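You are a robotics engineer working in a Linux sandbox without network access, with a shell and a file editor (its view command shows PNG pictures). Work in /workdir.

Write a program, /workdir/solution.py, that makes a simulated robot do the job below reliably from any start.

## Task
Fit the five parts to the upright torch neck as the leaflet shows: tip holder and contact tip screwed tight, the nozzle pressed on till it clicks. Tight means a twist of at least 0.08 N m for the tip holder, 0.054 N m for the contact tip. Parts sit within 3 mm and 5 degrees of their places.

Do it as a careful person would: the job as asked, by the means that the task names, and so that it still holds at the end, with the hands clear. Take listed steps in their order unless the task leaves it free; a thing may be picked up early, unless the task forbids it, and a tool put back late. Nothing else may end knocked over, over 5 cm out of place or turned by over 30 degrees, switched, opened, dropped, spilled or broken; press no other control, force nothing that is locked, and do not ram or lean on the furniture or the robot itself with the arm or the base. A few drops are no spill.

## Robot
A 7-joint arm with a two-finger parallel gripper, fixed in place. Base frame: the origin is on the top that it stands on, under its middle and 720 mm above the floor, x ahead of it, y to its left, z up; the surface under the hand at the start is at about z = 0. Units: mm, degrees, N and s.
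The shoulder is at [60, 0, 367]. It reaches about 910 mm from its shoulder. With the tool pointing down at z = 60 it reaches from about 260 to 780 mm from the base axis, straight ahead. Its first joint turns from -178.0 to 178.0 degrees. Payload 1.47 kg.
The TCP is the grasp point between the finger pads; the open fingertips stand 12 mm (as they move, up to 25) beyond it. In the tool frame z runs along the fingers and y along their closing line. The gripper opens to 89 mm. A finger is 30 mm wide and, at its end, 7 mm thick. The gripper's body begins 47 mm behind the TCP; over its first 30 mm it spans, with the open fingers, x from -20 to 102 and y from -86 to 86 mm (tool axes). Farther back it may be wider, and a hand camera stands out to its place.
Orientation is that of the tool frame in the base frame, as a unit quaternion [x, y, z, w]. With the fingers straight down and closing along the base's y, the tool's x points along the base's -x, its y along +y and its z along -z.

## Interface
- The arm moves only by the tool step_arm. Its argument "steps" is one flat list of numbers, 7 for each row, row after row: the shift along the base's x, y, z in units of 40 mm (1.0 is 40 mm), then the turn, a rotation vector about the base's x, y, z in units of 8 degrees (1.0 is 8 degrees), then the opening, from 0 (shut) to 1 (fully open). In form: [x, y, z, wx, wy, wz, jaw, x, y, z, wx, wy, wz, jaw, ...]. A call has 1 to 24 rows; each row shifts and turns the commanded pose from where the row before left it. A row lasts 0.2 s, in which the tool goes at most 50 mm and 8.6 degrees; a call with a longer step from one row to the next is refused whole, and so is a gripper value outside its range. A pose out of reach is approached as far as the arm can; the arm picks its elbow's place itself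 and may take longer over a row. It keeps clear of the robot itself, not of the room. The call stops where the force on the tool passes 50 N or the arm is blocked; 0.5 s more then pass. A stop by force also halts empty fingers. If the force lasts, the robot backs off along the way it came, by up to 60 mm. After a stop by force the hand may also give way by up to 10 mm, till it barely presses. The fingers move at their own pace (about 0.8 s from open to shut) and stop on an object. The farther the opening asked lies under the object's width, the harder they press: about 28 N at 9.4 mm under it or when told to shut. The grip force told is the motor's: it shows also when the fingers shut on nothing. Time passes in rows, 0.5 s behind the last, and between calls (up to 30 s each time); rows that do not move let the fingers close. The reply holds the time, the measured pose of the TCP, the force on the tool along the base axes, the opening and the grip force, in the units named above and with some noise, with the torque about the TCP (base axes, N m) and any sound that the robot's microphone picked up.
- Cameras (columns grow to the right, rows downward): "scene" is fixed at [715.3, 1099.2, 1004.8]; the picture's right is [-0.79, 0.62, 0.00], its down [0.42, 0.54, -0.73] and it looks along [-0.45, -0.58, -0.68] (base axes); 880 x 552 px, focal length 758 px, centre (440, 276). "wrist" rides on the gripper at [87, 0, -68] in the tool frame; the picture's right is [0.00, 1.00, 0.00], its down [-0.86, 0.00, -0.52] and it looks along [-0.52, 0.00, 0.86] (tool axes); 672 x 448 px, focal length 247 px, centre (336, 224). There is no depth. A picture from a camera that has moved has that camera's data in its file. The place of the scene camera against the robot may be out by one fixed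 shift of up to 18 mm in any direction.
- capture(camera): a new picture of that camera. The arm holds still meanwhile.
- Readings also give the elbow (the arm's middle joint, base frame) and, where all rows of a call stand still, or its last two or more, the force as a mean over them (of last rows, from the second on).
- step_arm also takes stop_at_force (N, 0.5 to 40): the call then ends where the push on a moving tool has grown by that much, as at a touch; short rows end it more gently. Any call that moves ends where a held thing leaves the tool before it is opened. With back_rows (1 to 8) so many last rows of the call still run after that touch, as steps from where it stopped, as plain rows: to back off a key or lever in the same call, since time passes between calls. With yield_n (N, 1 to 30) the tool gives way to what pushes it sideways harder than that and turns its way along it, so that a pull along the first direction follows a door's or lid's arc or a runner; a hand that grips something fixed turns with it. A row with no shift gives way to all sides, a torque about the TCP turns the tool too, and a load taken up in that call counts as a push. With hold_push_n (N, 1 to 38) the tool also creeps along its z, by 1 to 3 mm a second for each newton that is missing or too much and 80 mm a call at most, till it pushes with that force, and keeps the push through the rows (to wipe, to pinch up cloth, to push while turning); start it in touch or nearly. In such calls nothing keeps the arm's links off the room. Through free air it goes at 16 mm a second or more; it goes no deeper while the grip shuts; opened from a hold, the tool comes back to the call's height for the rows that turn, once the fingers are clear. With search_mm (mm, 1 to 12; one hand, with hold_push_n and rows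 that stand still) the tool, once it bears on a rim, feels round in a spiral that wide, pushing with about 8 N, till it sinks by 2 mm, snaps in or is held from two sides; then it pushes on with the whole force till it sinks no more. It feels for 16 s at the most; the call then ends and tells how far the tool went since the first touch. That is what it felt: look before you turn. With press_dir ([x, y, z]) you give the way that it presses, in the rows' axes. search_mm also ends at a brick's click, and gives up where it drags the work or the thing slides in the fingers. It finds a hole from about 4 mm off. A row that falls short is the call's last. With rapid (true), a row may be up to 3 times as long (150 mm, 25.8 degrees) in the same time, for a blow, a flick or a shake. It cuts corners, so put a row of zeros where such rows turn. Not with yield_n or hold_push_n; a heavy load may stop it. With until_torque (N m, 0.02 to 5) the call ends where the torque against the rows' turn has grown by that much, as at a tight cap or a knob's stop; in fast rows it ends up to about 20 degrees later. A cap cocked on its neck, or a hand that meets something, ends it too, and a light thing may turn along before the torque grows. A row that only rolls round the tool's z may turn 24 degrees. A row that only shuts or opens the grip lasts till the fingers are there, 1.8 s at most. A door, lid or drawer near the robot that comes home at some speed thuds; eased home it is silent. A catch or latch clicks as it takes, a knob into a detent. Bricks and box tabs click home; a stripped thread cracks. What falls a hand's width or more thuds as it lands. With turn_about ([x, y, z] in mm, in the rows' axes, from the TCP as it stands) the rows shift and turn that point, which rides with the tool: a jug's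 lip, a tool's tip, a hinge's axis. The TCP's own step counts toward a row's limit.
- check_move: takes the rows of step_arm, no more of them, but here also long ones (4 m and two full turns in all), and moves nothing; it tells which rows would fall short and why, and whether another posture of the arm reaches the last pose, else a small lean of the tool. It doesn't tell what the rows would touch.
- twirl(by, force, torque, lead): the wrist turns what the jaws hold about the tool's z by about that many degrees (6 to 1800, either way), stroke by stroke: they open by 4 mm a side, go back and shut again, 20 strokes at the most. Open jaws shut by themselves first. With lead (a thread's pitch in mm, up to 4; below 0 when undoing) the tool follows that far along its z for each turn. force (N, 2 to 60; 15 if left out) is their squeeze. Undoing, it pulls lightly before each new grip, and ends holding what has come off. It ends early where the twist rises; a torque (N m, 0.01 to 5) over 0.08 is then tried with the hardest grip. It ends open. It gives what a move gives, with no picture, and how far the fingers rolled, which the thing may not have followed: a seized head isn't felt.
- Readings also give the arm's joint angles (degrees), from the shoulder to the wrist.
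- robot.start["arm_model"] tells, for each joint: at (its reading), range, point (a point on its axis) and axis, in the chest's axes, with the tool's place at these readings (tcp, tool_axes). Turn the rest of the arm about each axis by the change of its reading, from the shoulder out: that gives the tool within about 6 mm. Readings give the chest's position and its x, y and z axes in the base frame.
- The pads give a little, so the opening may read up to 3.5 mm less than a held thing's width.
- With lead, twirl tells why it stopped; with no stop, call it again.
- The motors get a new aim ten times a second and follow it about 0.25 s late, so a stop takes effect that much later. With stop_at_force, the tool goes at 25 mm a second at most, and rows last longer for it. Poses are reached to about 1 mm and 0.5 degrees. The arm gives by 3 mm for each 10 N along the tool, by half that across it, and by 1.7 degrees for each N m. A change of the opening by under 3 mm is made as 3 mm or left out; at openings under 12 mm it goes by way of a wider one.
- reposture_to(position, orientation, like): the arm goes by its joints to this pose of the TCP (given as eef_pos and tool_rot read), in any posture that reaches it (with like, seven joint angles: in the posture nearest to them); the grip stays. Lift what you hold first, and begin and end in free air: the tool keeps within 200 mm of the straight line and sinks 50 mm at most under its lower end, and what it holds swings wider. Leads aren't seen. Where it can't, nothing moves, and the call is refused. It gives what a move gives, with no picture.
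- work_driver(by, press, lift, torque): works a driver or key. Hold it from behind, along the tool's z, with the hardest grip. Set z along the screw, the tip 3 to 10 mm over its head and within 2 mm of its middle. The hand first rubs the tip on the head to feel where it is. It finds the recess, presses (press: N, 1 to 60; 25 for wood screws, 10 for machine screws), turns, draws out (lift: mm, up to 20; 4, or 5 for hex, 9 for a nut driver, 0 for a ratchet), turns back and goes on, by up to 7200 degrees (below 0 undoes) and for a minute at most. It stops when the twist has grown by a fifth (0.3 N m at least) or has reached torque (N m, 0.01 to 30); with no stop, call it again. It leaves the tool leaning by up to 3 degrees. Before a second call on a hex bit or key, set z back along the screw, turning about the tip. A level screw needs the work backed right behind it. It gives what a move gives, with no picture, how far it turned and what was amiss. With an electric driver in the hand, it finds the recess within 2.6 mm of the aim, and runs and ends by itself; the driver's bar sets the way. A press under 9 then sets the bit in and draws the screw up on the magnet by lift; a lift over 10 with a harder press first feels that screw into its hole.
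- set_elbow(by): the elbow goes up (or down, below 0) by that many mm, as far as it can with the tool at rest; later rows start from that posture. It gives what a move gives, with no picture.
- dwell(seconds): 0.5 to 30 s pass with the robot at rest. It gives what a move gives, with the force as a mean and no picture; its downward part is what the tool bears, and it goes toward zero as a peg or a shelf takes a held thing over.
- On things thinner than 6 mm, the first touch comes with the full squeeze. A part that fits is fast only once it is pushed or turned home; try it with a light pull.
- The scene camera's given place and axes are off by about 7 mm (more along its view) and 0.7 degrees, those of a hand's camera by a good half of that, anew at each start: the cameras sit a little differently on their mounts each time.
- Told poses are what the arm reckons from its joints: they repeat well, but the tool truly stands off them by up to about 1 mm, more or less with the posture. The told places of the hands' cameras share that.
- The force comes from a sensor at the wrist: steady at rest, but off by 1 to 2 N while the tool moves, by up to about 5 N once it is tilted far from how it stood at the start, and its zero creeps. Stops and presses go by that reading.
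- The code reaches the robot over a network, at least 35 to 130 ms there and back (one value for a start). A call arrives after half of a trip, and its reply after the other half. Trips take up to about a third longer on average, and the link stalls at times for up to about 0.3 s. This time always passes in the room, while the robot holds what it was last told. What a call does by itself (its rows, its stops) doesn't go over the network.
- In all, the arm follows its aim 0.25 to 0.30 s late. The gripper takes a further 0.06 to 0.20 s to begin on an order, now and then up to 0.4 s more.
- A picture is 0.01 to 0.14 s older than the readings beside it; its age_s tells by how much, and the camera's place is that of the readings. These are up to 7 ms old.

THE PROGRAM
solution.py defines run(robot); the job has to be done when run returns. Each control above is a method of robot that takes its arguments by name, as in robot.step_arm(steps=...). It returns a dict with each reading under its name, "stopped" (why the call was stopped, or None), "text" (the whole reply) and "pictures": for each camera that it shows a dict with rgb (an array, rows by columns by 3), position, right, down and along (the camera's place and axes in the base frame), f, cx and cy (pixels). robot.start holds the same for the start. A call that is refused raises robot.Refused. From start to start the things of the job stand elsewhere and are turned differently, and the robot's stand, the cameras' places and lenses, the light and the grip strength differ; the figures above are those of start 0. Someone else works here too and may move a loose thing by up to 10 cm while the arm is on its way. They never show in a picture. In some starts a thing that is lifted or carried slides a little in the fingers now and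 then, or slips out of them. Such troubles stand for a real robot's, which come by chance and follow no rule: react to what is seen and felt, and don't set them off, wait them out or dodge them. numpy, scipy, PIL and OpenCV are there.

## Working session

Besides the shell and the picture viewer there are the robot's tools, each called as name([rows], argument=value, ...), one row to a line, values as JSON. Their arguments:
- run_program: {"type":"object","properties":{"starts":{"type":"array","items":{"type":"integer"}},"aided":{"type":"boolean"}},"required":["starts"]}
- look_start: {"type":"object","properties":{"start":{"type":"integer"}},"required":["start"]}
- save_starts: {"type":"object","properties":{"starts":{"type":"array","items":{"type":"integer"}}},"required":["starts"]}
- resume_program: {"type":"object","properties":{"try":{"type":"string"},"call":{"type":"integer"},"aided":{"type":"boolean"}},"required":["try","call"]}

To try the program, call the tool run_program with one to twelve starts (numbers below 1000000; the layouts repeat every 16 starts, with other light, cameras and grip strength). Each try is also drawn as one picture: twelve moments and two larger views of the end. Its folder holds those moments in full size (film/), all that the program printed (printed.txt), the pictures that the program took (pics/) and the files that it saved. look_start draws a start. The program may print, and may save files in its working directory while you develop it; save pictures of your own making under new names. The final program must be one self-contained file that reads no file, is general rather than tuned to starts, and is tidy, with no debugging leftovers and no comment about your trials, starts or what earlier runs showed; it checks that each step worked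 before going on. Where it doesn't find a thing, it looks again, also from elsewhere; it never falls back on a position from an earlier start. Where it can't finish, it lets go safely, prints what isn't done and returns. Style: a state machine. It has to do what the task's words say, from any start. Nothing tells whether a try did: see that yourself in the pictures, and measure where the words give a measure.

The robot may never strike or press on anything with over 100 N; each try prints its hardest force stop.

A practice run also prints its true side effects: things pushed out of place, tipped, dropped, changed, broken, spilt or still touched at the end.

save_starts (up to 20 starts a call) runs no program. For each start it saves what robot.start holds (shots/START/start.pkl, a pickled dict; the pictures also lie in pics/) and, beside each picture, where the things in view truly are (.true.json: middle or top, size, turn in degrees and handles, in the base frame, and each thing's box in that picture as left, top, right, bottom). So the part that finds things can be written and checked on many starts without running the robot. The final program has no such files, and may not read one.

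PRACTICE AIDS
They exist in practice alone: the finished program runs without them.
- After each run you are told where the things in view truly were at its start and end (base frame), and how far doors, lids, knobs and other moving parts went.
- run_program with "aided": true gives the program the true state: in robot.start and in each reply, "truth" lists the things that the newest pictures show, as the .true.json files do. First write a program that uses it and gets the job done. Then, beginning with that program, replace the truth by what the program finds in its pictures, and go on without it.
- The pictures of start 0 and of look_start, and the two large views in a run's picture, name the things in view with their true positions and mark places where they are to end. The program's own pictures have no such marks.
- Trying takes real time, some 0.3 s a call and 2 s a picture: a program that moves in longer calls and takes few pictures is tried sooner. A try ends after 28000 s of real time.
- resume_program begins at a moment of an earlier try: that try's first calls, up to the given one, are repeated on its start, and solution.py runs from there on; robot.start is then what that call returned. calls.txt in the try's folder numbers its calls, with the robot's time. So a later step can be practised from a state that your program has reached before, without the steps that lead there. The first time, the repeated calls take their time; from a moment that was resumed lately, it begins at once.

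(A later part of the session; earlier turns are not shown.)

```bash
cd /workdir; head -c 29000 dev/src/5_job.py
```

```text
# ---------------------------------------------------------------- the job

class Job:
    """The state machine: each state does one step, checks it and returns the next state."""
    LOOK_OPENING = 60.0
    SETBACKS_PER_PART = 16
    MOVES_PER_PART = 20
    SEARCHES_IN_A_ROW = 6

    def __init__(self, robot):
        self.robot = robot
        self.arm, self.room = Arm(robot), Room()
        self.planner = Planner(self.arm, self.room)
        self.mount, self.offset = np.zeros(6), np.zeros(3)
        self.calibrated = self.at_torch = False
        self.to_fit = list(PARTS)
        self.setbacks = self.moves = self.searches = 0
        self.pose = self.held = None
        self.leads = []

    @property
    def part(self):
        return self.to_fit[0]

    def run(self):
        state = self.find_torch
        while state:
            try:
                state = state()
            except (Setback, self.robot.Refused) as setback:
                print(f"{self.part.name}: {setback}")
                self.setbacks += 1
                if isinstance(setback, Snag):
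                    self.planner.shunned.append(self.planner.last_posture)
                state = self.recover if self.setbacks <= self.SETBACKS_PER_PART else self.give_up

    # ------------------------------------------------------------ looking

    def look(self):
        """A wrist picture in which the hand is masked."""
        view = View(self.robot.capture(camera="wrist")["pictures"]["wrist"])
        view.correct(self.mount, self.offset)
        view.hide([self.arm.position + box_points(box, 100) @ self.arm.rotation.T
                   for box in finger_boxes(self.arm.width) + [PALM]])
        return view

    def look_at_bench(self):
        view = self.look()
        view.hide(self.room.fixed_solids() + self.room.torch_solids())
        self.room.carve(view)
        return view

    def tour(self, centre, height, back, twist=0):
        """Takes the camera to four sides of a place in turn."""
        self.arm.jaws(self.LOOK_OPENING)
        toward = heading_of(SHOULDER - centre)
        for offset in np.array([-135, -45, 45, 135]) * (1 if self.arm.joints[6] > 0 else -1) + twist:
            heading = toward + offset
            options = [(up / 20, at_height(centre, height + up) - back * level(heading), tool(heading))
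                       for up in (0, 50, 100)]
            reach = self.planner.choose(options, self.LOOK_OPENING, approach=0, need=22)
            if reach:
                self.planner.travel(reach)
                yield self.look()

    def viewpoint(self, pose, earlier):
        """A reach from which the camera has a close, free view of the pose, unlike that in the earlier views."""
        options = []
        for heading, height, ahead in itertools.product(range(0, 360, 20), (0, 40, 90, 160), (0, 45, 90, -40)):
            position = at_height(pose.centre, max(80, 2 * pose.centre[2] + 45) + height) + ahead * level(heading)
            options.append((height / 10 + abs(ahead) / 15, position, tool(heading)))
        cameras = np.array([position + rotation @ CAMERA_PLACE for _, position, rotation in options])
        sight = self.room.distance(np.linspace(cameras, pose.centre + 0.35 * (cameras - pose.centre), 8)).min(0)
        extras = np.maximum(25 - sight, 0)
        for view in earlier:
            apart = np.degrees(np.arccos(unit(cameras - pose.centre) @ unit(view.place - pose.centre)))
            extras += np.maximum(38 - apart, 0) * (1.0 if view is earlier[-1] else 0.3)
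        options = [(cost + extra, *rest) for (cost, *rest), extra in zip(options, extras)]
        return self.planner.choose(options, self.LOOK_OPENING, approach=0, need=15)

    # ------------------------------------------------------------ states: getting to know the place

    def find_torch(self):
        for way in (None, 0, 55, -55):
            if way is not None:
                position = at_height(SHOULDER + 450 * level(way), 380)
                reach = self.planner.choose([(0, position, tool(way + 180))], FULL_OPENING, approach=0, need=20)
                if reach is None:
                    continue
                self.planner.travel(reach)
            for camera in ("scene", "wrist"):
                score, place = spot_neck(View(self.robot.capture(camera=camera)["pictures"][camera]))
                if score > 0.5:
                    self.room.neck = place
                    return self.measure_room
        raise Setback("the torch neck is not to be seen")

    def measure_room(self):
        room, twist = self.room, (0, 20, -20)[self.setbacks % 3]
        high = list(self.tour(room.neck, 335, 60, twist))
        places = [place for score, place in map(spot_neck, high) if score > 0.4]
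        if len(places) < 2:
            raise Setback("the torch neck is not where it seemed to be")
        room.neck = np.median(places, 0)
        self.place_furniture(high, [])
        low, offsets = [], []
        for view in self.tour(room.neck, 165, 0, twist):
            low.append(view)
            offsets.append(view.told_place - self.arm.position - self.arm.rotation @ CAMERA_PLACE)
        if len(low) < 4:
            raise Setback("the torch neck cannot be seen from all sides")
        self.offset = np.mean(offsets, 0) * [1, 1, 0]
        self.mount = calibrate(high + low, room.neck, self.offset)
        _, neck = match(low, NECK, [NECK.standing(room.neck, NECK.home)], 10)
        neck, misfit = refine(low, NECK, neck, [[3, 0, 0, 0, 0, 0], [0, 3, 0, 0, 0, 0], [0, 0, 1, 0, 0, 0]])
        if misfit > 0.7:
            raise Setback("the torch neck's outline does not fit")
        room.neck = at_height(neck.centre, 0)
        self.place_furniture(high, low)
        self.calibrated = True
        return self.search

    def place_furniture(self, high, low):
        leaflet = fit_leaflet(high, self.room.neck)
        if leaflet is None:
            raise Setback("the leaflet is not to be seen")
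        self.room.furnish(fit_plate(high + low, self.room.neck), leaflet)

    def search(self):
        """Maps the bench afresh and lists where the part may be; each failure widens the search."""
        room = self.room
        if self.searches == self.SEARCHES_IN_A_ROW:
            return self.give_up
        room.filled = None
        views = list(self.tour(room.neck, 250, 50, twist=(0, 25, -25)[self.searches % 3]))
        if self.searches > 1:
            way = heading_of(room.neck - SHOULDER) + (90, -90, 0, 180)[(self.searches - 2) % 4]
            views += self.tour(room.neck + 170 * level(way), 300, 0)
        room.forget_loose_things()
        for view in views:
            view.hide(room.fixed_solids() + room.torch_solids())
            view.hide_expanses()
            room.carve(view)
        self.searches += 1
        self.leads = [pose for score, pose in room.candidates(self.part, views)[:self.searches] if score > 0.35]
        return self.inspect

    def inspect(self):
        """Looks closely at the next lead from two sides, or more if need be, to learn just how the part lies."""
        if not self.leads:
            print(f"{self.part.name}: not found")
            return self.search
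        pose, views = self.leads.pop(0), []
        self.arm.jaws(self.LOOK_OPENING)
        while len(views) < 4:
            reach = self.viewpoint(pose, views)
            if reach is None:
                break
            self.planner.travel(reach)
            views.append(self.look_at_bench())
            score, pose, sureness = self.room.identify(views[-3:], self.part, pose.centre, 25)
            if score < 0.45:
                break
            if len(views) > 1 and score > 0.65 - 0.03 * len(views) and (sureness >= 1 or len(views) == 4):
                self.pose, self.leads, self.searches = pose, [], 0
                self.room.leave_out(self.part, pose)
                return self.take
        return self.inspect

    # ------------------------------------------------------------ states: getting the part upright in the hand

    def take(self):
        """Takes the part to fit it if it stands, else to stand it up, else to move it to where there is room."""
        part, pose, planner = self.part, self.pose, self.planner
        self.moves += 1
        if self.moves > self.MOVES_PER_PART:
            return self.give_up
        width = 2 * part.radius
        if not self.room.touches_plate(part, pose):
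            grasps = top_grasps(part, pose) if pose.upright else roll_over_grasps(part, pose)
            approach = 70 if part is NOZZLE and not pose.lying else 45
            for play in (18, 12):
                reach = planner.choose(grasps, width + play, approach, need=3, limit=25)
                if reach:
                    self.grasp(reach, width)
                    return self.carry_to_torch if pose.upright else self.roll_over
        for play, need in ((16, 4), (12, 2.5), (7, 1.5), (7, 0)):
            ways = [(any_grasps(part, pose, width + play), width)] + [(end_grasps(part, pose), part.length)] * int(pose.lying)
            for grasps, span in ways:
                reach = planner.choose(grasps, span + play, approach=50, need=need, limit=np.inf if need < 2 else 20)
                if reach:
                    self.grasp(reach, span)
                    return self.move_aside
        raise Setback("there is no way to take hold of it")

    def grasp(self, reach, span):
        """Takes a last look from over the part, goes down to it, shuts the fingers and lifts it."""
        arm, part, room = self.arm, self.part, self.room
        self.planner.travel(reach)
        arm.jaws(reach.opening)
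        views, was = [self.look_at_bench()], self.pose
        turns = (0, -4, 4, -8, 8) if was.lying else (0,)
        score, pose = match(views, part, [Pose(was.centre, turn(angle * UP) @ was.axis) for angle in turns], 14)
        if score < 0.4:
            raise Setback("it is no longer where it was")
        pose, _ = room.fit(views, part, pose)
        swivel = turn((heading_of(pose.axis) - heading_of(was.axis)) * was.lying * UP)
        position = at_height(pose.centre + swivel @ (reach.position - was.centre), reach.position[2])
        rotation = swivel @ reach.rotation
        before, after = self.planner.hand_gaps(np.array([reach.position, position]), np.array([reach.rotation, rotation]),
                                               reach.opening)
        if after < min(0.5, before - 1.5):
            raise Setback("it has shifted toward something else")

        arm.settle(position + reach.approach * UP, rotation)
        blocked = arm.lower(position[2] + 7, step=2.5) or arm.lower(position[2] - 2 * pose.lying, step=0.8)
        if blocked and arm.position[2] > position[2] + 2.5:
            raise Snag("the fingers met something on the way down")
        if blocked:
            arm.rise(0.5 + fingertip(span) - fingertip(reach.opening))
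        if not self.shut_on(span):
            raise Snag(f"the fingers shut to {arm.width} mm, which is not its width")
        self.hold(pose)
        arm.rise(reach.approach)
        self.check_grip()

    def shut_on(self, span):
        self.arm.jaws(0.0)
        return -3.5 < self.arm.width - span < 2

    def hold(self, pose):
        self.held = in_hand(pose, self.arm.position, self.arm.rotation)
        self.planner.load = np.concatenate(self.part.solids(self.held, 8))

    def empty_hand(self):
        self.held, self.planner.load = None, np.empty((0, 3))

    def check_grip(self):
        if not self.arm.gripping:
            raise Setback("it slipped out of the fingers")

    def free_places(self):
        """Places on the bench with room round them, and a cost for each."""
        room = self.room
        inland = cv2.distanceTransform(room.bench_area().view(np.uint8), cv2.DIST_L2, 5)[::14, ::14] * room.CELL
        places = room.cells[::14, ::14][inland > 70]
        gaps, headroom = room.distance(places + 3 * UP), room.distance(places + 160 * UP)
        out = np.linalg.norm((places - SHOULDER)[:, :2], axis=1)
        costs = (np.linalg.norm((places - self.arm.position)[:, :2], axis=1) / 60 + np.maximum(75 - gaps, 0) / 5
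                 + np.maximum(130 - headroom, 0) / 10 + np.maximum(220 - inland[inland > 70], 0) / 15
                 + np.maximum(abs(out - 490) - 70, 0) / 15)
        return [(cost, place) for cost, place, fit in zip(costs, places, (gaps > 30) & (out > 330) & (out < 680)) if fit]

    def resting_position(self, place, rotation):
        """Where the TCP is when the held part, its middle over the place, touches the bench."""
        return at_height(place - rotation @ self.held.centre, -(self.planner.load @ rotation[2]).min())

    def roll_over(self):
        options = []
        for cost, place in self.free_places():
            toward = round(heading_of(SHOULDER - place))
            for offset in (-45, 45, -60, 60, -30, 30):
                rotation = tool(toward + offset, ROLL_OVER_TILTS[1])
                options.append((cost, self.resting_position(place, rotation), rotation))
        return self.set_down(options)

    def move_aside(self):
        """Sets the part down flat or on end, much as it was taken, but turned so that it is easy to roll over."""
        axis = self.arm.aim_rotation @ self.held.axis
        square = unit(axis * ([1, 1, 0] if abs(axis[2]) < 0.7 else UP))
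        options, levelled = [], turn(np.degrees(np.cross(axis, square))) @ self.arm.aim_rotation
        for cost, place in self.free_places():
            for angle in range(0, 360, 30):
                rotation = turn(angle * UP) @ levelled
                facing = (rotation @ self.held.axis) @ unit((place - SHOULDER) * [1, 1, 0])
                options.append((cost + 4 * (1 - facing), self.resting_position(place, rotation), rotation))
        return self.set_down(options)

    def set_down(self, options):
        arm = self.arm
        reach = self.planner.choose(options, min(arm.width + 16, FULL_OPENING), approach=45, need=6)
        if reach is None:
            raise Setback("there is no place to set it down")
        self.planner.travel(reach)
        self.check_grip()
        blocked = arm.lower(reach.position[2] + 8, step=2.5) or arm.lower(reach.position[2] - 20, step=0.6)
        self.check_grip()
        if not blocked or arm.position[2] > reach.position[2] + 9:
            self.room.mark(reach.position, 40, True)
            raise Setback("it did not meet the bench at the bench's height")
        self.leads = [in_room(self.held, arm.position, arm.rotation)]
        self.let_go(reach.opening)
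        arm.rise(45 + self.part.length / 2)
        return self.inspect

    def let_go(self, opening):
        self.arm.jaws(opening)
        self.empty_hand()

    # ------------------------------------------------------------ states: fitting the part

    def over_torch(self, rotation, height):
        """The TCP's position that puts the held part's lower end on the torch's axis at this height."""
        return at_height(self.room.neck, height) - rotation @ self.lower_end()

    def lower_end(self):
        return self.held.centre - self.part.length / 2 * self.held.axis

    def end_height(self):
        return (self.arm.position + self.arm.rotation @ self.lower_end())[2]

    def go_over_torch(self, position_for):
        toward = round(heading_of(SHOULDER - self.room.neck))
        rotations = [(abs(offset) / 30, tool(toward + offset)) for offset in range(-90, 91, 30)]
        options = [(cost, position_for(rotation), rotation) for cost, rotation in rotations]
        reach = self.planner.choose(options, 2 * self.part.radius, approach=15, need=3)
        if reach is None:
            raise Setback("the hand cannot get over the torch")
        self.planner.travel(reach)
        self.arm.line(reach.position)

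    def look_at_hold(self, slides):
        """Sees how far the part has slid in the fingers; tells whether it could be made out."""
        pose = measure_slide(self.look(), self.part, in_room(self.held, self.arm.position, self.arm.rotation), slides)
        if pose:
            self.hold(pose)
        return pose is not None

    def carry_to_torch(self):
        self.at_torch = True
        self.go_over_torch(lambda rotation: self.over_torch(rotation, self.room.torch_top + 14))
        return self.slip_on

    def slip_on(self):
        """Lowers the part onto the torch, feeling for the way in where it meets a rim."""
        arm, part = self.arm, self.part
        rotation = arm.aim_rotation
        for width in (3.0, 5.0, 7.0):
            arm.line(at_height(arm.aim, self.over_torch(rotation, self.room.torch_top + 14)[2]))
            self.check_grip()
            self.look_at_hold(range(-6, 7, 2))
            arm.settle(self.over_torch(rotation, self.room.torch_top + 6), rotation)
            arm.lower(self.over_torch(rotation, part.rim + 3)[2], step=2.5)
            caught = False
            for felt in (False, True):
                if felt:
                    caught = arm.feel_for_hole(width) and part.pitch
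                arm.lower(self.over_torch(rotation, part.seat - 7)[2], step=0.8)
                self.check_grip()
                if self.end_height() < (part.rim if caught else part.seat + min(5, 0.4 * (part.rim - part.seat))):
                    return self.fasten
        raise Setback("it does not go onto the torch")

    def fasten(self):
        return self.screw if self.part.pitch else self.press if self.part is NOZZLE else self.release

    def back_off(self):
        """Opens the fingers and lifts them clear of the part on the torch."""
        top = max(self.room.torch_top, self.part.seat + self.part.length)
        self.let_go(2 * self.part.radius + 16)
        self.arm.line(at_height(self.arm.aim, top + fingertip(0) + 14))
        self.arm.line(at_height(self.room.neck, top + fingertip(0) + 14))

    def release(self):
        """Lets go of a part that only has to rest in its place, and sees it there."""
        part = self.part
        self.back_off()
        self.arm.jaws(self.LOOK_OPENING)
        view, pose = self.look(), part.standing(self.room.neck, part.home)
        side = np.concatenate([part.circle(pose, height, part.radius) for height in np.linspace(*part.grip, 7)[1:-1]])
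        facing = unit((side - pose.centre) * [1, 1, 0]) @ unit((view.place - pose.centre) * [1, 1, 0]) > 0.6
        if view.share(part.colour, side[facing]) < 0.5:
            raise Setback("it is not to be seen in its place")
        return self.next_part

    def screw(self):
        """Starts the thread, centres the hand on the torch, and turns on until the part is tight."""
        arm, part = self.arm, self.part
        self.empty_hand()
        arm.twirl(by=150, force=20, torque=part.twist, lead=part.pitch)
        arm.line(at_height(self.room.neck, part.seat + part.hold - 0.5))
        for _ in range(4):
            ending = arm.twirl(by=1440, force=20, torque=part.twist, lead=part.pitch)
            if ending:
                break
        self.back_off()
        if "torque asked" not in ending:
            raise Setback(f"it did not come tight ({ending})")
        proud = self.feel_top() - part.home - part.length
        arm.rise(15)
        if abs(proud) > 2:
            raise Setback(f"it came tight {proud:.1f} mm off its place")
        return self.next_part

    def feel_top(self):
        """The height of the top of the part on the torch, felt with the shut fingers."""
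        arm = self.arm
        arm.jaws(0.0)
        arm.lower(self.part.home + self.part.length + fingertip(0) - 5, step=0.8)
        return arm.position[2] - fingertip(0)

    def press(self):
        """Presses on the nozzle's top with the shut fingers, keeping them on its axis, till it clicks."""
        arm, part = self.arm, self.part
        self.back_off()
        self.feel_top()
        clicked, unloaded = False, arm.reply["ft_force"][2]
        for _ in range(40):
            push = arm.reply["ft_force"][2] - unloaded
            if clicked or push > 46 or arm.position[2] - fingertip(0) < part.home + part.length - 4:
                break
            stray = (self.room.neck - arm.position) * [1, 1, 0]
            stopped = arm.rows(arm.aim + 0.7 * stray - (2.5 if push < 10 else 1.2) * UP, rest=2)
            clicked = "snap" in arm.reply["text"] or "click" in arm.reply["text"]
            if stopped:
                break
        proud = arm.position[2] - fingertip(0) - part.home - part.length
        arm.rows(arm.position + 2 * UP, step=8)
        arm.line(at_height(self.room.neck, part.home + part.length + fingertip(0) + 20))
        if not clicked or abs(proud) > 2:
            raise Setback(f"no click; it stands {proud:.1f} mm proud")
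        return self.next_part

    def next_part(self):
        part = self.to_fit.pop(0)
        print(f"{part.name}: fitted")
        self.room.torch_top = max(self.room.torch_top, part.home + part.length)
        self.setbacks = self.moves = self.searches = 0
        self.at_torch = False
        return self.search if self.to_fit else self.finish

    # ------------------------------------------------------------ states: trouble and the end

    def recover(self):
        """Gets the hand into free air, then puts down what it holds or goes after the part again."""
        arm = self.arm
        arm.rows(arm.position, rest=2)
        near_torch = self.calibrated and np.linalg.norm((arm.position - self.room.neck)[:2]) < 40
        try_torch, self.at_torch = near_torch and self.at_torch, False
        if arm.gripping and self.held is None:
            arm.jaws(min(arm.width + 12, FULL_OPENING))
        if not arm.gripping:
            self.empty_hand()
        if not self.calibrated:
            return self.find_torch
        clear = self.room.torch_top + self.part.hold + 20 if near_torch else 110
        arm.rows(at_height(arm.aim, max(arm.aim[2], clear)))
        return self.move_aside if self.held else self.retake if try_torch else self.search

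    def retake(self):
        """Feels whether the part is on the torch after all, and if so goes on from there."""
        arm, part = self.arm, self.part
        arm.jaws(2 * part.radius + 24)
        self.go_over_torch(lambda _: at_height(self.room.neck, part.rim + part.length + fingertip(0) + 10))
        if arm.lower(part.seat + part.hold, step=2.5) or not self.shut_on(2 * part.radius):
            self.back_off()
            return self.search
        self.at_torch = True
        self.hold(part.standing(self.room.neck, part.seat))
        if not self.look_at_hold(np.arange(part.home - 2, part.rim + 6, 2) - part.seat):
            self.hold(part.standing(self.room.neck, part.rim))
        return self.fasten if self.end_height() < part.seat + 1.2 else self.slip_on

    def give_up(self):
        """Sets down what is held, clear of the torch."""
        arm = self.arm
        if arm.gripping:
            if np.linalg.norm((arm.position - self.room.neck)[:2]) < 110:
                arm.rows(at_height(arm.aim, self.room.torch_top + self.part.hold + 20))
                arm.rows(at_height(self.room.neck - 130 * self.room.wall[0], arm.aim[2]))
            arm.lower(10, step=2.5)
            self.let_go(min(arm.width + 16, FULL_OPENING))
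        print("Not done: " + ", ".join(part.name for part in self.to_fit))
        return self.finish

    def finish(self):
        self.arm.rows(at_height(self.arm.aim, max(self.arm.aim[2], 300)))
        if not self.to_fit:
            print("All five parts are fitted.")


def run(robot):
    Job(robot).run()
```

```bash
cd /workdir; cat dev/src/2_vision.py
```

```text
# ---------------------------------------------------------------- pictures

def blur(image, sigma):
    return cv2.GaussianBlur(image, (0, 0), sigma)


def ramp(values, zero, one):
    return np.clip((values - zero) / (one - zero), 0, 1)


def sample(image, pixels):
    """The image at these (column, row) places; 0 outside it."""
    flat = np.clip(pixels, -1e4, 1e4).astype(np.float32).reshape(-1, 2)
    grid = np.resize(flat, (len(flat) // 512 + 1, 512, 2))
    values = cv2.remap(image, grid, None, cv2.INTER_LINEAR).reshape((-1,) + image.shape[2:])
    return values[:len(flat)].reshape(pixels.shape[:-1] + image.shape[2:])


def fill_hull(image, pixels, value=1):
    hull = cv2.convexHull(np.round(np.clip(pixels, -2e4, 2e4) * 16).astype(np.int32))
    cv2.fillConvexPoly(image, hull, value, shift=4)


def grow(mask, reach):
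    kernel = cv2.getStructuringElement(cv2.MORPH_ELLIPSE, (2 * reach + 1,) * 2)
    return cv2.dilate(mask.astype(np.uint8), kernel) > 0


class View:
    """A picture with its camera. Colours are judged against the bench's green."""

    def __init__(self, picture):
        self.rgb = picture["rgb"].astype(np.float32)
        self.focal = picture["f"]
        self.middle = np.array([picture["cx"], picture["cy"]]) - 0.5
        self.told_place = np.array(picture["position"], float)
        self.told_axes = Rotation.from_matrix(np.c_[picture["right"], picture["down"], picture["along"]]).as_matrix()
        self.place, self.axes = self.told_place, self.told_axes
        self.seen = np.ones(self.rgb.shape[:2], np.float32)

        log = np.log(blur(self.rgb, 0.7) + 4)
        red, blue = log[..., 0] - log[..., 1], log[..., 2] - log[..., 1]
        green = (red < -0.12) & (blue < -0.08) & (self.rgb[..., 1] > 40)
        if green.mean() < 0.02:
            green[:], self.seen[:] = True, 0
        red, blue = red - np.median(red[green]), blue - np.median(blue[green])
        light = log[..., 1] - np.median(log[..., 1][green])
        copper = ramp(red + 0.45 * blue, 0.26, 0.34)
        grey = ramp(red, 0.42, 0.36) * ramp(blue, -0.09, -0.03) * ramp(blue - red, 0.05, 0.0)
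        self.colours = {
            "bench": ramp(abs(blur(red, 1)), 0.11, 0.07) * ramp(abs(blur(blue, 1)), 0.10, 0.06),
            "plate": ramp(blue - red, -0.02, 0.03) * ramp(blue, 0.07, 0.12) * ramp(light, 0.4, 0.2),
            "white": grey * ramp(red, 0.09, 0.15) * ramp(light, -0.4, -0.1),
            "grey": np.maximum(grey * ramp(red, 0.05, 0.11), ramp(light, -1.1, -1.4)),
            "pink": ramp(red, 0.31, 0.39) * ramp(blue, 0.0, 0.06),
            "brass": ramp(blue, -0.14, -0.26) * ramp(red, 0.05, 0.15) * (1 - copper),
            "copper": ramp(red, 0.25, 0.4) * ramp(blue, 0.05, -0.01) * copper,
        }

    def correct(self, mount, offset):
        """Applies the camera's error on its mount (shift and turn) and its offset in the base frame."""
        self.place = self.told_place - offset + self.told_axes @ mount[:3]
        self.axes = self.told_axes @ turn(mount[3:])

    def project(self, points):
        local = (points - self.place) @ self.axes
        return self.middle + self.focal * local[..., :2] / np.maximum(local[..., 2:], 0.01)

    def lift(self, pixels, z=0.0):
        flat = (np.asarray(pixels, float) - self.middle) / self.focal
        rays = np.concatenate([flat, np.ones(flat.shape[:-1] + (1,))], -1) @ self.axes.T
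        return self.place + rays * (z - self.place[2]) / rays[..., 2:]

    def scale(self, point):
        """Pixels per mm at this point."""
        return self.focal / max((point - self.place) @ self.axes[:, 2], 1)

    def hide(self, solids):
        """Marks the pixels that show these convex clouds of points as telling nothing."""
        mask = np.zeros(self.seen.shape, np.uint8)
        for points in solids:
            ahead = points[(points - self.place) @ self.axes[:, 2] > 5]
            if len(ahead):
                fill_hull(mask, self.project(ahead))
        self.seen[grow(mask, 2)] = 0

    def hide_expanses(self):
        """Likewise for the floor, the wall and other grey things that are far larger than a part."""
        grey = (self.colours["grey"] > 0.5).view(np.uint8)
        self.seen[grow(cv2.morphologyEx(grey, cv2.MORPH_OPEN, np.ones((41, 41), np.uint8)), 2)] = 0

    def shows(self, colour, points):
        """How much each point is seen in this colour, and how much it is seen at all."""
        pixels = self.project(points)
        seen = sample(self.seen, pixels)
        return sample(self.colours[colour], pixels) * seen, seen

    def share(self, colour, points):
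        hits, seen = self.shows(colour, points)
        return hits.sum() / max(seen.sum(), 0.3 * seen.size)


def calibrate(views, centre, offset):
    """The wrist camera's error on its mount: with it, the bench's grain lines up in all views."""
    ticks = np.arange(-280.0, 280.0)
    grid = np.stack(np.meshgrid(ticks + centre[0], ticks + centre[1], [0.0]), -1)[:, :, 0]
    mount, half = np.zeros(6), 24

    def grain(view):
        pixels = view.project(grid)
        bench = ~grow(view.colours["bench"] * view.seen < 0.3, 2)
        valid = (~grow(sample(bench.astype(np.float32), pixels) < 0.99, 3)).astype(np.float32)
        shade = sample(np.log(view.rgb.mean(2) + 4), pixels) * valid
        fine, coarse = (blur(shade, sigma) / (blur(valid, sigma) + 1e-6) for sigma in (1.2, 5))
        return np.clip((fine - coarse) * valid, -0.05, 0.05), valid

    def vertex(before, top, after):
        return 0.5 * (before - after) / (before + after - 2 * top - 1e-9)

    def match(first, second, reach):
        overlap = cv2.blur(first[1] * second[1], (2 * half + 1,) * 2)
        wide = half + reach
        for y, x in itertools.product(range(wide, len(ticks) - wide, 32), repeat=2):
            if overlap[y, x] > 0.85:
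                fit = cv2.matchTemplate(second[0][y - wide:y + wide + 1, x - wide:x + wide + 1],
                                        first[0][y - half:y + half + 1, x - half:x + half + 1], cv2.TM_CCOEFF_NORMED)
                _, top, _, (i, j) = cv2.minMaxLoc(fit)
                if top > 0.35 and 0 < min(i, j) and max(i, j) < 2 * reach:
                    shift = [i - reach + vertex(*fit[j, i - 1:i + 2]), j - reach + vertex(*fit[j - 1:j + 2, i]), 0]
                    yield grid[y, x], grid[y, x] + shift

    def gaps(trial, pairs):
        for view in views:
            view.correct(trial, offset)
        misses = [(a.lift(in_a) - b.lift(in_b))[:, :2].ravel() for a, in_a, b, in_b in pairs]
        return np.concatenate(misses + [trial / [30, 30, 30, 3, 3, 3]])

    for reach in (24, 5, 3):
        gaps(mount, [])
        grains, pairs = [grain(view) for view in views], []
        for i, j in itertools.combinations(range(len(views)), 2):
            twins = np.array(list(match(grains[i], grains[j], reach)))
            if len(twins):
                pairs.append((views[i], views[i].project(twins[:, 0]), views[j], views[j].project(twins[:, 1])))
        for loss, scale in (("soft_l1", 1.0), ("cauchy", 0.5)):
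            mount = least_squares(gaps, mount, loss=loss, f_scale=scale, args=(pairs,)).x
    misses = abs(gaps(mount, pairs))
    if len(misses) < 100 or np.median(misses) > 0.6:
        raise Setback("the wrist camera's pictures do not line up")
    return mount


# ---------------------------------------------------------------- finding round things

def templates(view, part, pose):
    """Masks, centred on the part's middle, of where its colour is to be seen and of a band around it."""
    anchor = view.project(pose.centre)
    solids = [view.project(points) - anchor for points in part.solids(pose, 20)]
    band = 2 + max(3, round(3.5 * view.scale(pose.centre)))
    half = np.ceil(abs(np.concatenate(solids)).max(0)).astype(int) + band + 1
    inside, lower, upper = np.zeros((3, 2 * half[1] + 1, 2 * half[0] + 1), np.uint8)
    for pixels in solids:
        fill_hull(inside, pixels * (1 - 0.4 / np.linalg.norm(pixels, axis=1, keepdims=True)) + half)
    around = grow(inside, band) & ~grow(inside, 2)
    if part.mirrors and not pose.lying:
        top = part.length * pose.upright
        fill_hull(upper, view.project(part.circle(pose, top, part.bore + 1.5, 20)) - anchor + half)
        return upper > 0, around
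    if part.bore:
        for mask, height in ((lower, 0), (upper, part.length)):
            fill_hull(mask, view.project(part.circle(pose, height, part.bore, 20)) - anchor + half)
    return inside > lower * upper, around


def likeness(view, part, pose, places):
    """How much the picture looks like the part, moved to each of the places, and how much of it would be seen."""
    if not 0.1 < view.scale(pose.centre) < 6 or abs(view.project(pose.centre) / view.middle - 1).max() > 1:
        return np.zeros((2, len(places)))
    solid, around = templates(view, part, pose)
    half, pixels = np.array(solid.shape[::-1]) // 2, view.project(places)
    corner = np.floor(pixels.min(0))
    shift = np.c_[np.eye(2), half - corner]
    size = (np.ceil(pixels.max(0)) - corner + 2 * half + 2).astype(int).tolist()
    seen = cv2.warpAffine(view.seen, shift, size)
    colour = cv2.warpAffine(view.colours[part.colour], shift, size) * seen
    within, beside, visible = (sample(cv2.matchTemplate(image, mask / np.float32(max(mask.sum(), 1)), cv2.TM_CCORR),
                                      pixels - corner)
                               for image, mask in ((colour, solid), (colour, around), (seen, solid | around)))
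    within, beside = np.clip([within, beside] / np.maximum(visible, 0.01), 0, 1)
    return np.array([np.sqrt(within) * (1 - beside), ramp(visible, 0.4, 0.9)])


def match(views, part, poses, reach):
    """Slides the part over the bench, up to `reach` from each pose; gives the score and pose that suit all views best."""
    ticks = np.linspace(-reach, reach, 2 * min(round(reach / 0.7), 20) + 1)
    shifts = np.stack(np.meshgrid(ticks, ticks, [0.0]), -1).reshape(-1, 3)
    best = (0.0, poses[0])
    for pose in poses:
        fits, weights = np.stack([likeness(view, part, pose, pose.centre + shifts) for view in views], 1)
        scores = ((fits * weights).sum(0) / np.maximum(weights.sum(0), min(len(views), 2) * 0.8)) ** 2
        if scores.max() > best[0]:
            best = (float(scores.max()), Pose(pose.centre + shifts[scores.argmax()], pose.axis))
    return best


def contour(view, part, pose):
    """Points of the part that lie on its outline in the picture, with the outward directions there."""
    solids = part.solids(pose)
    shapes = [view.project(points).astype(np.float32) for points in solids]
    hulls = [cv2.convexHull(shape, returnPoints=False)[:, 0] for shape in shapes]
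    points, normals = [], []
    for k, hull in enumerate(hulls):
        loop = np.r_[hull, hull[0]]
        steps = np.diff(shapes[k][loop], axis=0)
        path = np.r_[0, np.cumsum(np.linalg.norm(steps, axis=1))]
        stops = np.arange(0.5, path[-1], max(1.5, path[-1] / 120))
        found = np.stack([np.interp(stops, path, column) for column in solids[k][loop].T], 1)
        outward = unit(steps[np.searchsorted(path, stops) - 1][:, ::-1] * [1, -1])
        keep = np.ones(len(found), bool)
        for other in set(range(len(hulls))) - {k}:
            keep &= [cv2.pointPolygonTest(shapes[other][hulls[other]], tuple(pixel), True) < -1
                     for pixel in view.project(found).tolist()]
        points.append(found[keep])
        normals.append(outward[keep])
    return np.concatenate(points), np.concatenate(normals)


def edge_offsets(view, pixels, normals):
    """How far outward of each pixel the colour changes, whatever the shading; NaN where it doesn't."""
    steps = np.arange(-4, 4.01, 0.25)
    lines = pixels[:, None] + steps[:, None] * normals[:, None]
    sideways = (normals[:, ::-1] * [1, -1])[:, None]
    colours = sum(sample(view.rgb, lines + k * sideways) for k in (-1, 0, 1)) / 3
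    colours = np.concatenate([colours, np.full(lines.shape[:2] + (1,), 8.0)], 2)
    inner, outer = unit(colours[:, :5].mean(1)), colours[:, -5:].mean(1)
    change = outer - inner * (outer * inner).sum(1, keepdims=True)
    contrast = (change ** 2).sum(1)
    mix = np.clip((colours * change[:, None]).sum(2) / (contrast[:, None] + 1e-6), -0.3, 1.3)[:, 4:-4]
    k = np.minimum(np.cumsum(mix - 0.5, 1).argmin(1), mix.shape[1] - 2)
    before, after = mix[np.arange(len(k)), k], mix[np.arange(len(k)), k + 1]
    offsets = steps[4 + k] + 0.25 * np.clip((0.5 - before) / np.maximum(after - before, 1e-6), 0, 1)
    return np.where((contrast > 6) & (abs(offsets) < 2.8), offsets, np.nan)


def refine(views, part, pose, freedoms):
    """Fits the part's outline to the pictures' edges; gives the pose and the misfit (0 to 1).

    Each freedom is a shift and a turn (six numbers), about as large as the pose may be out that way.
    """
    freedoms = np.array(freedoms, float)
    moved = np.zeros(len(freedoms))
    for tolerance in (1.0, 0.7, 0.5, 0.35, 0.3, 0.3):
        rates, misses = [], []
        for view in views:
            points, normals = contour(view, part, pose)
            pixels, scale = view.project(points), view.scale(pose.centre)
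            seen = sample(view.seen, pixels + 3 * normals) > 0.99
            motion = freedoms[:, None, :3] + np.cross(np.radians(freedoms[:, None, 3:]), points - pose.centre)
            rate = ((view.project(points + 0.01 * motion) - pixels) * normals).sum(2).T * 100
            rates.append(rate[seen] / scale)
            misses.append(edge_offsets(view, pixels, normals)[seen] / scale)
        rates, misses = np.concatenate(rates), np.nan_to_num(np.concatenate(misses), nan=1e3)
        weights = 1 / (1 + (misses / tolerance) ** 2) ** 2
        step = np.linalg.solve(rates.T * weights @ rates + np.eye(len(moved)), rates.T @ (weights * misses) - moved)
        moved += step
        pose = Pose(pose.centre + step @ freedoms[:, :3], turn(step @ freedoms[:, 3:]) @ pose.axis)
    return pose, (float(np.minimum(abs(misses), 1).mean()) if len(misses) > 7 else 1.0)


def band_contrast(view, pose):
    """Above 0 where the tip holder's dark band is at the pose's lower end."""
    def yellow(heights):
        shades = []
        for height in heights:
            points = HOLDER.circle(pose, height, HOLDER.radius)
            outward = unit(points - points.mean(0))
            facing = (unit(view.place - points) * outward).sum(1)
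            colour = np.log(sample(view.rgb, view.project(points[facing > 0.6 * facing.max()])) + 4)
            shades.append(np.mean(colour[:, 0] - colour[:, 2]) if len(colour) else 0.0)
        return min(shades)

    heights = np.arange(2, 4.1, 0.5)
    return yellow(HOLDER.length - heights) - yellow(heights)


def measure_slide(view, part, pose, slides):
    """The pose of a held, upright part that may have slid by about one of these heights; None if none fits."""
    sideways = 0.3 * view.axes[:, 0]
    fits = [refine([view], part, Pose(pose.centre + slide * UP, pose.axis), [[0, 0, 3, 0, 0, 0], [*sideways, 0, 0, 0]])
            for slide in slides]
    fitted, misfit = min(fits, key=lambda fit: fit[1])
    return Pose(at_height(pose.centre, fitted.centre[2]), pose.axis) if misfit < 0.6 else None


def spot_neck(view):
    """The likeliest place of the neck in a picture (brass over a dark plate on green), with a score."""
    _, _, stats, middles = cv2.connectedComponentsWithStats(grow(view.colours["brass"] * view.seen > 0.5, 1).view(np.uint8))
    ways = np.array([level(heading) for heading in range(0, 360, 10)])
    best = (0.0, None)
    for pixel in middles[1:][stats[1:, 4] > 25]:
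        place = at_height(view.lift(pixel, 104), 0)
        if 200 < np.linalg.norm((place - SHOULDER)[:2]) < 850 and (place - view.place) @ view.axes[:, 2] > 0:
            plate = view.share("plate", np.r_[place + 30 * ways, place + 42 * ways] + 6 * UP)
            score = plate * view.share("bench", np.r_[place + 85 * ways, place + 100 * ways])
            best = max(best, (score, place), key=lambda entry: entry[0])
    return best


def climb(score, start, steps):
    """Pattern search for the best of a few parameters, with steps that halve."""
    best, steps = np.array(start, float), np.array(steps, float)
    moves = np.array(list(itertools.product((0, -1, 1), repeat=len(best))))
    for _ in range(4):
        for _ in range(6):
            choice = int(np.argmax(score(best + moves * steps)))
            best = best + moves[choice] * steps
            if choice == 0:
                break
        steps /= 2
    return best


def placed(points, placings):
    """The points as they lie for each row of (x, y, heading)."""
    placings = np.atleast_2d(placings)
    turns = turn(np.outer(placings[:, 2], UP))
    return points @ turns.transpose(0, 2, 1) + (placings * [1, 1, 0])[:, None]


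def fit_plate(views, neck):
    """(x, y, heading) of the stand's plate."""
    inside, outside = box_points((-56, 56, -41, 41, 6, 6), 4), box_points((-64, 64, -49, 49, 6, 6), 4)
    inside = inside[(abs(inside[:, 0]) == 56) | (abs(inside[:, 1]) == 41)]
    outside = outside[(abs(outside[:, 0]) == 64) | (abs(outside[:, 1]) == 49)]

    def score(placings):
        return sum(view.shows("bench", placed(outside, placings))[0].mean(1)
                   - view.shows("bench", placed(inside, placings))[0].mean(1) for view in views)

    trials = np.array([[neck[0], neck[1], heading] for heading in range(0, 180, 3)])
    return climb(score, trials[score(trials).argmax()], (2, 2, 2))


def fit_leaflet(views, neck):
    """(x, y, heading that it faces) of the leaflet, or None where it isn't seen."""
    sideways, upward = np.meshgrid(np.arange(-246, 247, 12.0), np.arange(-0.13, 1.0, 0.04))
    sideways, upward = sideways.ravel(), upward.ravel()
    face = np.c_[LEAFLET_FOOT + upward * (LEAFLET_RIDGE - LEAFLET_FOOT), sideways,
                 np.maximum(upward, 0) * LEAFLET_HEIGHT]
    face[:, 0] -= np.minimum(upward, 0) * 150
    on_sheet = (abs(sideways) < LEAFLET_HALF_WIDTH) & (upward > 0)
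    rim = (abs(sideways) > LEAFLET_HALF_WIDTH - 40) | (upward < 0.13)
    face, on_sheet = face[rim], on_sheet[rim]

    def score(placings):
        points = placed(face, placings)
        return sum((view.shows("white", points)[0] - view.shows("bench", points)[0]) @ np.where(on_sheet, 1, -1)
                   for view in views) / len(face)

    trials = np.array([[*(neck + far * level(way))[:2], way + 180 + skew] for way in range(0, 360, 8)
                       for far in range(240, 520, 35) for skew in range(-45, 46, 15)])
    scores = np.concatenate([score(batch) for batch in np.array_split(trials, 10)])
    fits = np.array([climb(score, trial, (20, 20, 6)) for trial in trials[np.argsort(-scores)[:4]]])
    scores = score(fits)
    return fits[scores.argmax()] if scores.max() > 0.35 else None
```

```bash
cd /workdir; cat dev/src/3_room.py; cat dev/src/9_debug.py; cat dev/build.sh dev/show.sh; cat dev/lg.py
```

```text
# ---------------------------------------------------------------- what is where

class Room:
    """The fixed things as simple solids, and the loose ones as layers that no picture has seen through."""
    CELL, REACH = 2.0, 520.0
    LAYERS = ((1.5, 10.0), (10.0, 16.0), (16.0, 22.0), (22.0, 30.0))   # height tested, and the layer's top

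    def __init__(self):
        self.neck = self.plate = self.leaflet = self.wall = self.cells = self.filled = self.fields = None
        self.torch_top = NECK.home + NECK.length

    def furnish(self, plate, leaflet):
        """The wall is square to the plate, and behind both the leaflet and the robot's platform."""
        self.plate, self.leaflet = plate, leaflet
        normal = min((level(plate[2] + angle) for angle in (0, 90, 180, 270)), key=lambda way: way @ level(leaflet[2]))
        self.wall = normal, (np.concatenate(self.fixed_solids()) @ normal).max()

    def local(self, points, placing):
        return (points - [placing[0], placing[1], 0]) @ turn([0, 0, placing[2]])

    def off_plate(self, points):
        """How far outside the plate's edge these points are, seen from above."""
        return box_distance(self.local(points * [1, 1, 0], self.plate), PLATE[:4] + (-99, 99))

    def fixed_solids(self):
        """Clouds of points for the fixed things that can stand between the camera and the bench."""
        wide, foot = LEAFLET_HALF_WIDTH + 8, LEAFLET_FOOT + 6
        ridge = np.linspace([LEAFLET_RIDGE, -wide, LEAFLET_HEIGHT], [LEAFLET_RIDGE, wide, LEAFLET_HEIGHT], 12)
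        wedge = np.linspace(np.r_[ridge * [0, 1, 0] + [foot, 0, 0], ridge * [0, 1, 0] - [foot, 0, 0]],
                            np.r_[ridge, ridge], 8)
        return [box_points(PLATFORM, 40), placed(wedge.reshape(-1, 3), self.leaflet)[0]]

    def torch_solids(self):
        pole = Part("", "", (((0, 14.5), (self.torch_top, 14.5)),))
        return [placed(box_points(PEDESTAL, 60), self.plate)[0]] + pole.solids(pole.standing(self.neck))

    def forget_loose_things(self):
        ticks = np.arange(-self.REACH, self.REACH, self.CELL)
        self.cells = np.stack(np.meshgrid(ticks + self.neck[0], ticks + self.neck[1], [0.0]), -1)[:, :, 0]
        self.filled = np.ones((len(self.LAYERS),) + self.cells.shape[:2], bool)
        self.fields = None

    def carve(self, view):
        """Clears the cells through which the picture shows the bench or the plate."""
        on_plate = np.zeros(view.seen.shape, np.uint8)
        fill_hull(on_plate, view.project(placed(box_points(PLATE[:4] + (0, 6), 200), self.plate)[0]))
        bare = np.maximum(view.colours["bench"], grow(on_plate, 2) * view.colours["plate"]) * view.seen
        for layer, (height, _) in zip(self.filled, self.LAYERS):
            layer[layer] = sample(bare, view.project(self.cells[layer] + height * UP)) < 0.7
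        self.fields = None

    def mark(self, place, radius, filled):
        self.filled[:, np.linalg.norm((self.cells - place)[..., :2], axis=2) < radius] = filled
        self.fields = None

    def leave_out(self, part, pose):
        """Takes the part that is being handled off the obstacles."""
        reach = part.length / 2 - part.radius / 2
        for step in np.linspace(-reach, reach, 9) if pose.lying else [0]:
            self.mark(pose.centre + step * pose.axis, 1.15 * part.radius + 5, False)

    def loose_distance(self, points):
        if self.fields is None:
            specks = np.ones((2, 2), np.uint8)
            layers = [cv2.morphologyEx(layer.view(np.uint8), cv2.MORPH_OPEN, specks) for layer in self.filled]
            self.fields = [(cv2.distanceTransform(1 - layer, cv2.DIST_L2, 5) - 0.5) * self.CELL for layer in layers]
        where = (points - self.cells[0, 0])[..., :2] / self.CELL
        return np.min([np.hypot(np.maximum(sample(field, where), 0), np.maximum(points[..., 2] - top, 0))
                       for field, (_, top) in zip(self.fields, self.LAYERS)], 0)

    def fixed_distance(self, points):
        gaps = [box_distance(points, PLATFORM), post_distance(points, (0, 0), 125, 70),
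                post_distance(points, SHOULDER, 80, 440), post_distance(points, (-85, 165), 50, 2000)]
        if self.leaflet is None:
            return np.min(gaps + [points[..., 2] - LEAFLET_HEIGHT], 0)
        x, y, z = np.moveaxis(self.local(points, self.leaflet), -1, 0)
        slope = unit(np.array([LEAFLET_HEIGHT, LEAFLET_FOOT - LEAFLET_RIDGE]))
        leaflet = np.max([slope[0] * (x - LEAFLET_FOOT) + slope[1] * z, -x - LEAFLET_FOOT,
                          abs(y) - LEAFLET_HALF_WIDTH, z - LEAFLET_HEIGHT], 0) - 6
        local = self.local(points, self.plate)
        return np.min(gaps + [leaflet, self.wall[1] - points @ self.wall[0], box_distance(local, PLATE) + 1,
                              box_distance(local, PEDESTAL), post_distance(points, self.neck, 15, self.torch_top)], 0)

    def distance(self, points):
        """From each point to the nearest thing other than the bench's top."""
        gaps = self.fixed_distance(points)
        return gaps if self.filled is None else np.minimum(gaps, self.loose_distance(points))

    def bench_area(self):
        """The cells inside the outline of all the bare bench that has been seen."""
        bare = ~grow(self.filled[0], 4)
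        count, labels, stats, _ = cv2.connectedComponentsWithStats(bare.view(np.uint8))
        area = np.zeros(bare.shape, np.uint8)
        if count > 1:
            fill_hull(area, np.argwhere(labels == 1 + stats[1:, 4].argmax())[:, ::-1])
        return area > 0

    def resting_poses(self, part, place, headings, reach):
        """How the part can rest within `reach` of the place: standing or lying, on the bench or the plate."""
        off = self.off_plate(place)
        poses = []
        for floor in [0.0] * int(off > -reach) + [PLATE[5]] * int(off < reach):
            poses += [part.standing(place, floor)]
            poses += [Pose(at_height(place, floor + part.radius), level(heading)) for heading in headings]
        return poses

    def leaning_poses(self, part, pose):
        """The lying pose, and next to the plate also those with one end up on its edge."""
        if not self.touches_plate(part, pose, margin=5):
            return [pose]
        slopes = np.array([-1.5, -1, 1, 1.5]) * min(PLATE[5] / part.length, 0.25)
        return [pose] + [Pose(at_height(pose.centre, part.radius + abs(slope) * part.length / 2.5),
                              unit(at_height(pose.axis, slope))) for slope in slopes]

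    def touches_plate(self, part, pose, margin=2):
        spine = pose.centre + np.linspace(-0.5, 0.5, 9)[:, None] * part.length * pose.axis
        return self.off_plate(spine).min() < margin

    def candidates(self, part, views):
        """Poses at which the views agree on something with the part's colour and shape, the best first."""
        cells, pitch = self.cells[::2, ::2], 2 * self.CELL
        in_reach = (grow(self.bench_area(), 4)[::2, ::2] & (np.linalg.norm((cells - SHOULDER)[..., :2], axis=2) < 820)
                    & (self.fixed_distance(cells + 90 * UP) > 0))
        votes = np.zeros(in_reach.shape, np.float32)
        for height in [min(part.radius, part.length / 2)] + [part.length] * part.mirrors:
            hits, seen = np.sum([view.shows(part.colour, cells[in_reach] + height * UP) for view in views], 0)
            votes[in_reach] = np.maximum(votes[in_reach], (hits / np.maximum(seen, 1.5)) ** 2)
        votes, found = blur(votes, 0.7 * part.radius / pitch), []
        for _ in range(16):
            _, top, _, (column, row) = cv2.minMaxLoc(votes)
            if top < 0.04:
                break
            cv2.circle(votes, (column, row), int(24 / pitch), 0, -1)
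            reach, place = 12 + part.length / 4, cells[row, column]
            nearest = sorted(views, key=lambda view: -view.scale(place) * view.shows(part.colour, place[None])[1][0])
            score, pose = match(nearest[:4], part, self.resting_poses(part, place, range(0, 180, 15), 0.1), reach)
            if all(score > other_score or np.linalg.norm(pose.centre - other.centre) > 25 for other_score, other in found):
                found = [entry for entry in found if np.linalg.norm(pose.centre - entry[1].centre) > 25] + [(score, pose)]
        return sorted(found, key=lambda entry: -entry[0])

    def identify(self, views, part, place, reach):
        """The part's pose near this place in close views: (score, pose, how sure its way round is)."""
        score, pose = match(views, part, self.resting_poses(part, place, range(0, 360, 15), 12), reach)
        ways = [pose, pose.reversed()]
        if pose.lying:
            for k, way in enumerate(ways):
                swivels = [Pose(way.centre, turn(angle * UP) @ way.axis) for angle in range(-8, 9, 4)]
                found, ways[k] = match(views, part, sum((self.leaning_poses(part, each) for each in swivels), []), 5)
                score = max(score, found)
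        (pose, misfit), (other, other_misfit) = (self.fit(views, part, way) for way in ways)
        if part.two_way:
            return score, pose if pose.lying else Pose(pose.centre, UP), 1.0
        if part is HOLDER:
            lead = np.mean([band_contrast(view, pose) for view in views]) / 0.15
        else:
            lead = (other_misfit - misfit) / 0.05
        return score, pose if lead > 0 else other, abs(lead)

    def fit(self, views, part, pose):
        """Sharpens a pose on the bench; a single view cannot tell how it leans on the plate's edge."""
        freedoms = [[5, 0, 0, 0, 0, 0], [0, 5, 0, 0, 0, 0]]
        if pose.lying:
            freedoms.append([0, 0, 0, 0, 0, 10])
            if len(views) > 1 and self.touches_plate(part, pose):
                freedoms += [[0, 0, 2, 0, 0, 0], [0, 0, 0, *(8 * across(pose.axis)[0])]]
        return refine(views, part, pose, freedoms)



# ======== development hooks ========
import pickle, time, sys, traceback
np.set_printoptions(precision=2, suppress=True, linewidth=220)
_LOG = []; _TXT = []; _OWN = []
import builtins
def print(*a):
    line = ' '.join(str(x) for x in a); _TXT.append(line)
    if not line.startswith(('  ', '==')) and not line.endswith(': fitted'): builtins.print(line[:1500])
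_STD = ('t','eef_pos','tool_rot','ft_force','moment','grip_width','grip_force','joint angles','elbow','chest position','chest axes',"joints allow a turn about the tool's z of",'mean force')
class _Rec:
    def __init__(s, robot):
        s._r = robot; s.Refused = robot.Refused; s.start = robot.start; s.n = 0; s.truth = {}; s.npic = 0
        s._t(robot.start); _LOG.append(('start', {}, dict(robot.start, pictures=None)))
    def _t(s, r):
        t = r.get('truth')
        if isinstance(t, dict): t = t.get('things', [])
        for x in t or []:
            if isinstance(x, dict) and 'name' in x: s.truth[x['name']] = x
    def __getattr__(s, name):
        def f(**k):
            s.n += 1
            try: r = getattr(s._r, name)(**k)
            except s.Refused as e:
                _LOG.append((name, k, e if False else ('refused', str(e)))); print(f'   [{s.n}] REFUSED', name, e, np.round(k.get('like', 0))); raise
            s._t(r); rr = dict(r)
            if rr.get('pictures'):
                rr['pictures'] = {c: dict(p, rgb=None) for c, p in rr['pictures'].items()}
            _LOG.append((name, k, rr))
            if name == 'capture':
                s.npic += 1; print(f'   [{s.n}] picture {s.npic}')
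            else:
                extra = [x[:70] for x in r['text'].split('\n') if x.split(':')[0] not in _STD and 'force on the tool changed by as much' not in x]
                opt = {a: b for a, b in k.items() if a not in ('steps', 'position', 'orientation', 'like', 'stop_at_force')}
                print(f"   [{s.n}] {name[:4]}{'G' if 'stop_at_force' in k else ''} t{r['t']} {r['eef_pos']} F{r['ft_force']} w{r['grip_width']} q{np.round(r['joint angles']).astype(int).tolist()}".replace(', ', ','),
                      ('like' + str(np.round(k['like']).astype(int).tolist()).replace(' ', '')) if 'like' in k else '', opt or '', 'TOUCH' if 'as much as was asked' in (r['stopped'] or '') else '', extra or '')
            return r
        return f
def _fmt(x):
    if isinstance(x, Pose): return f'P({x.centre} az{heading_of(x.axis):.1f} el{np.degrees(np.arcsin(np.clip(x.axis[2],-1,1))):.1f})'
    if isinstance(x, Reach): return f'Reach({x.position} z{x.rotation[:,2]} o{x.opening:.0f} q{np.round(x.joints)})'
    if isinstance(x, (tuple, list)): return '(' + ' '.join(_fmt(y) for y in x) + ')'
    if isinstance(x, (float, np.floating)): return f'{x:.2f}'
    return str(x)
def _trace(owner, name, pre=False):
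    fn = owner[name] if isinstance(owner, dict) else getattr(owner, name)
    def g(*a, **k):
        if pre:
            j = a[0]; tr = j.robot.truth.get(j.to_fit[0].name) if j.to_fit else None
            print('==', name, j.to_fit[0].name if j.to_fit else '', 'held', _fmt(j.held), 'truth', tr and (tr['centre'], tr['tilt']))
        t = time.process_time(); r = fn(*a, **k)
        if not pre: print('  ', name, _fmt(r), f'{time.process_time()-t:.1f}s')
        return r
    if isinstance(owner, dict): owner[name] = g
    else: setattr(owner, name, g)
for _n in ('calibrate', 'refine', 'fit_plate', 'fit_leaflet', 'band_contrast', 'measure_slide'): _trace(globals(), _n)
for _n in ('candidates', 'identify'): _trace(Room, _n)
_trace(Planner, 'choose'); _trace(View, 'share') if False else None
for _n in [n for n in ('find_torch','measure_room','search','inspect','take','roll_over','move_aside','carry_to_torch','slip_on','release','screw','press','next_part','retake','recover','give_up','finish','rescue','reseat','check_hold') if hasattr(Job, n)]: _trace(Job, _n, True)
def run(robot):
    rec = _Rec(robot); job = Job(rec)
    try: job.run()
    except Exception: print('CRASH', traceback.format_exc())
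    finally:
        if getattr(robot, 'replay', False) is not True: pickle.dump(_LOG, open('log.pkl', 'wb'))
    print('  END', job.room.neck, job.mount, job.offset, 'cpu', round(time.process_time()), 'left', [p.name for p in job.to_fit])

    open('debug.txt', 'w').write('\n'.join(_TXT) + '\n')
cd /workdir; cat dev/src/[1-5]_*.py > dev/core.py
if [ "$1" = final ]; then cp dev/core.py solution.py; else cat dev/core.py dev/src/9_debug.py > solution.py; fi
python -m py_compile solution.py && wc -l solution.py
# usage: show.sh run  -> condensed log
grep -v "^   \[[0-9]*\] \(repo\|step \|picture\)\|^   refine\|^   choose\|^   candidates\|^   fit_\|band_con" runs/$1*/debug.txt | sed 's/ q\[[^]]*\]//; s/insulating //; s/contact //; s/gas //; s/tip holder/holder/' | cut -c1-${2:-200}
import sys,pickle,glob,os;sys.path.insert(0,'/workdir/dev')
from core import *
np.set_printoptions(precision=1,suppress=True,linewidth=200)
class Run:
    def __init__(s,name):
        s.dir=glob.glob(f'/workdir/runs/{name}')[0];s.log=pickle.load(open(s.dir+'/log.pkl','rb'))
        files=[f for f in sorted(glob.glob(s.dir+'/pics/*.png'),key=lambda f:int(os.path.basename(f).split('_')[0])) if not os.path.basename(f).startswith('000')]
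        caps=[k for k,e in enumerate(s.log) if e[0]=='capture'];s.files=dict(zip(caps,files));s.caps=caps
        import re
        t=open(s.dir+'/debug.txt').read();m=re.search(r'END \[(.*?)\] \[(.*?)\] \[(.*?)\]',t)
        s.neck,s.mount,s.offset=(np.array(x.split(),float) for x in m.groups())
        g=lambda n:(lambda m:np.array(m[-1].split(),float) if m else None)(re.findall(n+r' \[(.*?)\]',t))
        s.plate,s.leaflet=g('fit_plate'),g('fit_leaflet')
    def state(s,k):
        while not isinstance(s.log[k][2],dict) or 'eef_pos' not in s.log[k][2]:k-=1
        r=s.log[k][2];return np.array(r['eef_pos']),Rotation.from_quat(r['tool_rot']).as_matrix(),r
    def truth(s,k,name):
        while k>=0:
            r=s.log[k][2]
            if isinstance(r,dict):
                t=r.get('truth') or [];t=t.get('things',[]) if isinstance(t,dict) else t
                for x in t:
                    if name in x['name']:return x
            k-=1
    def picture(s,k):
        (c,p),=s.log[k][2]['pictures'].items();return dict(p,rgb=cv2.imread(s.files[k])[...,::-1].copy())
    def view(s,k,hide=True):
        v=View(s.picture(k));v.correct(s.mount,s.offset);p,R,r=s.state(k)
        if hide:v.hide([p+box_points(b,100)@R.T for b in finger_boxes(r['grip_width'])+[PALM]])
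        return v
    def states(s):
        import re
        out=[]
        for line in open(s.dir+'/debug.txt'):
            m=re.match(r'== (\w+) (.*?) held',line)
            if m: out.append([m.group(1),m.group(2),[]])
            m=re.match(r'   \[(\d+)\] picture',line)
            if m: out[-1][2].append(int(m.group(1)))
        return out
    def room(s):
        r=Room();r.neck=s.neck;r.furnish(s.plate,s.leaflet);return r
    def show(s,name,a,b):
        for k in range(a,b+1):
            n,args,r=s.log[k]
            if n=='capture':print(k,'pic');continue
            if not isinstance(r,dict):continue
            p,R,_=s.state(k);t=s.truth(k,name)
            print(k,n[:4],p,'z',R[:,2].round(2).tolist(),'w',r['grip_width'],r['grip_force'],'| T',t['centre'],t['yaw'],t['tilt'],'inhand',(np.array(t['centre'])-p)@R,(r['stopped'] or '')[:40])
if __name__=='__main__': Run(sys.argv[1]).show(sys.argv[2],int(sys.argv[3]),int(sys.argv[4]))
```

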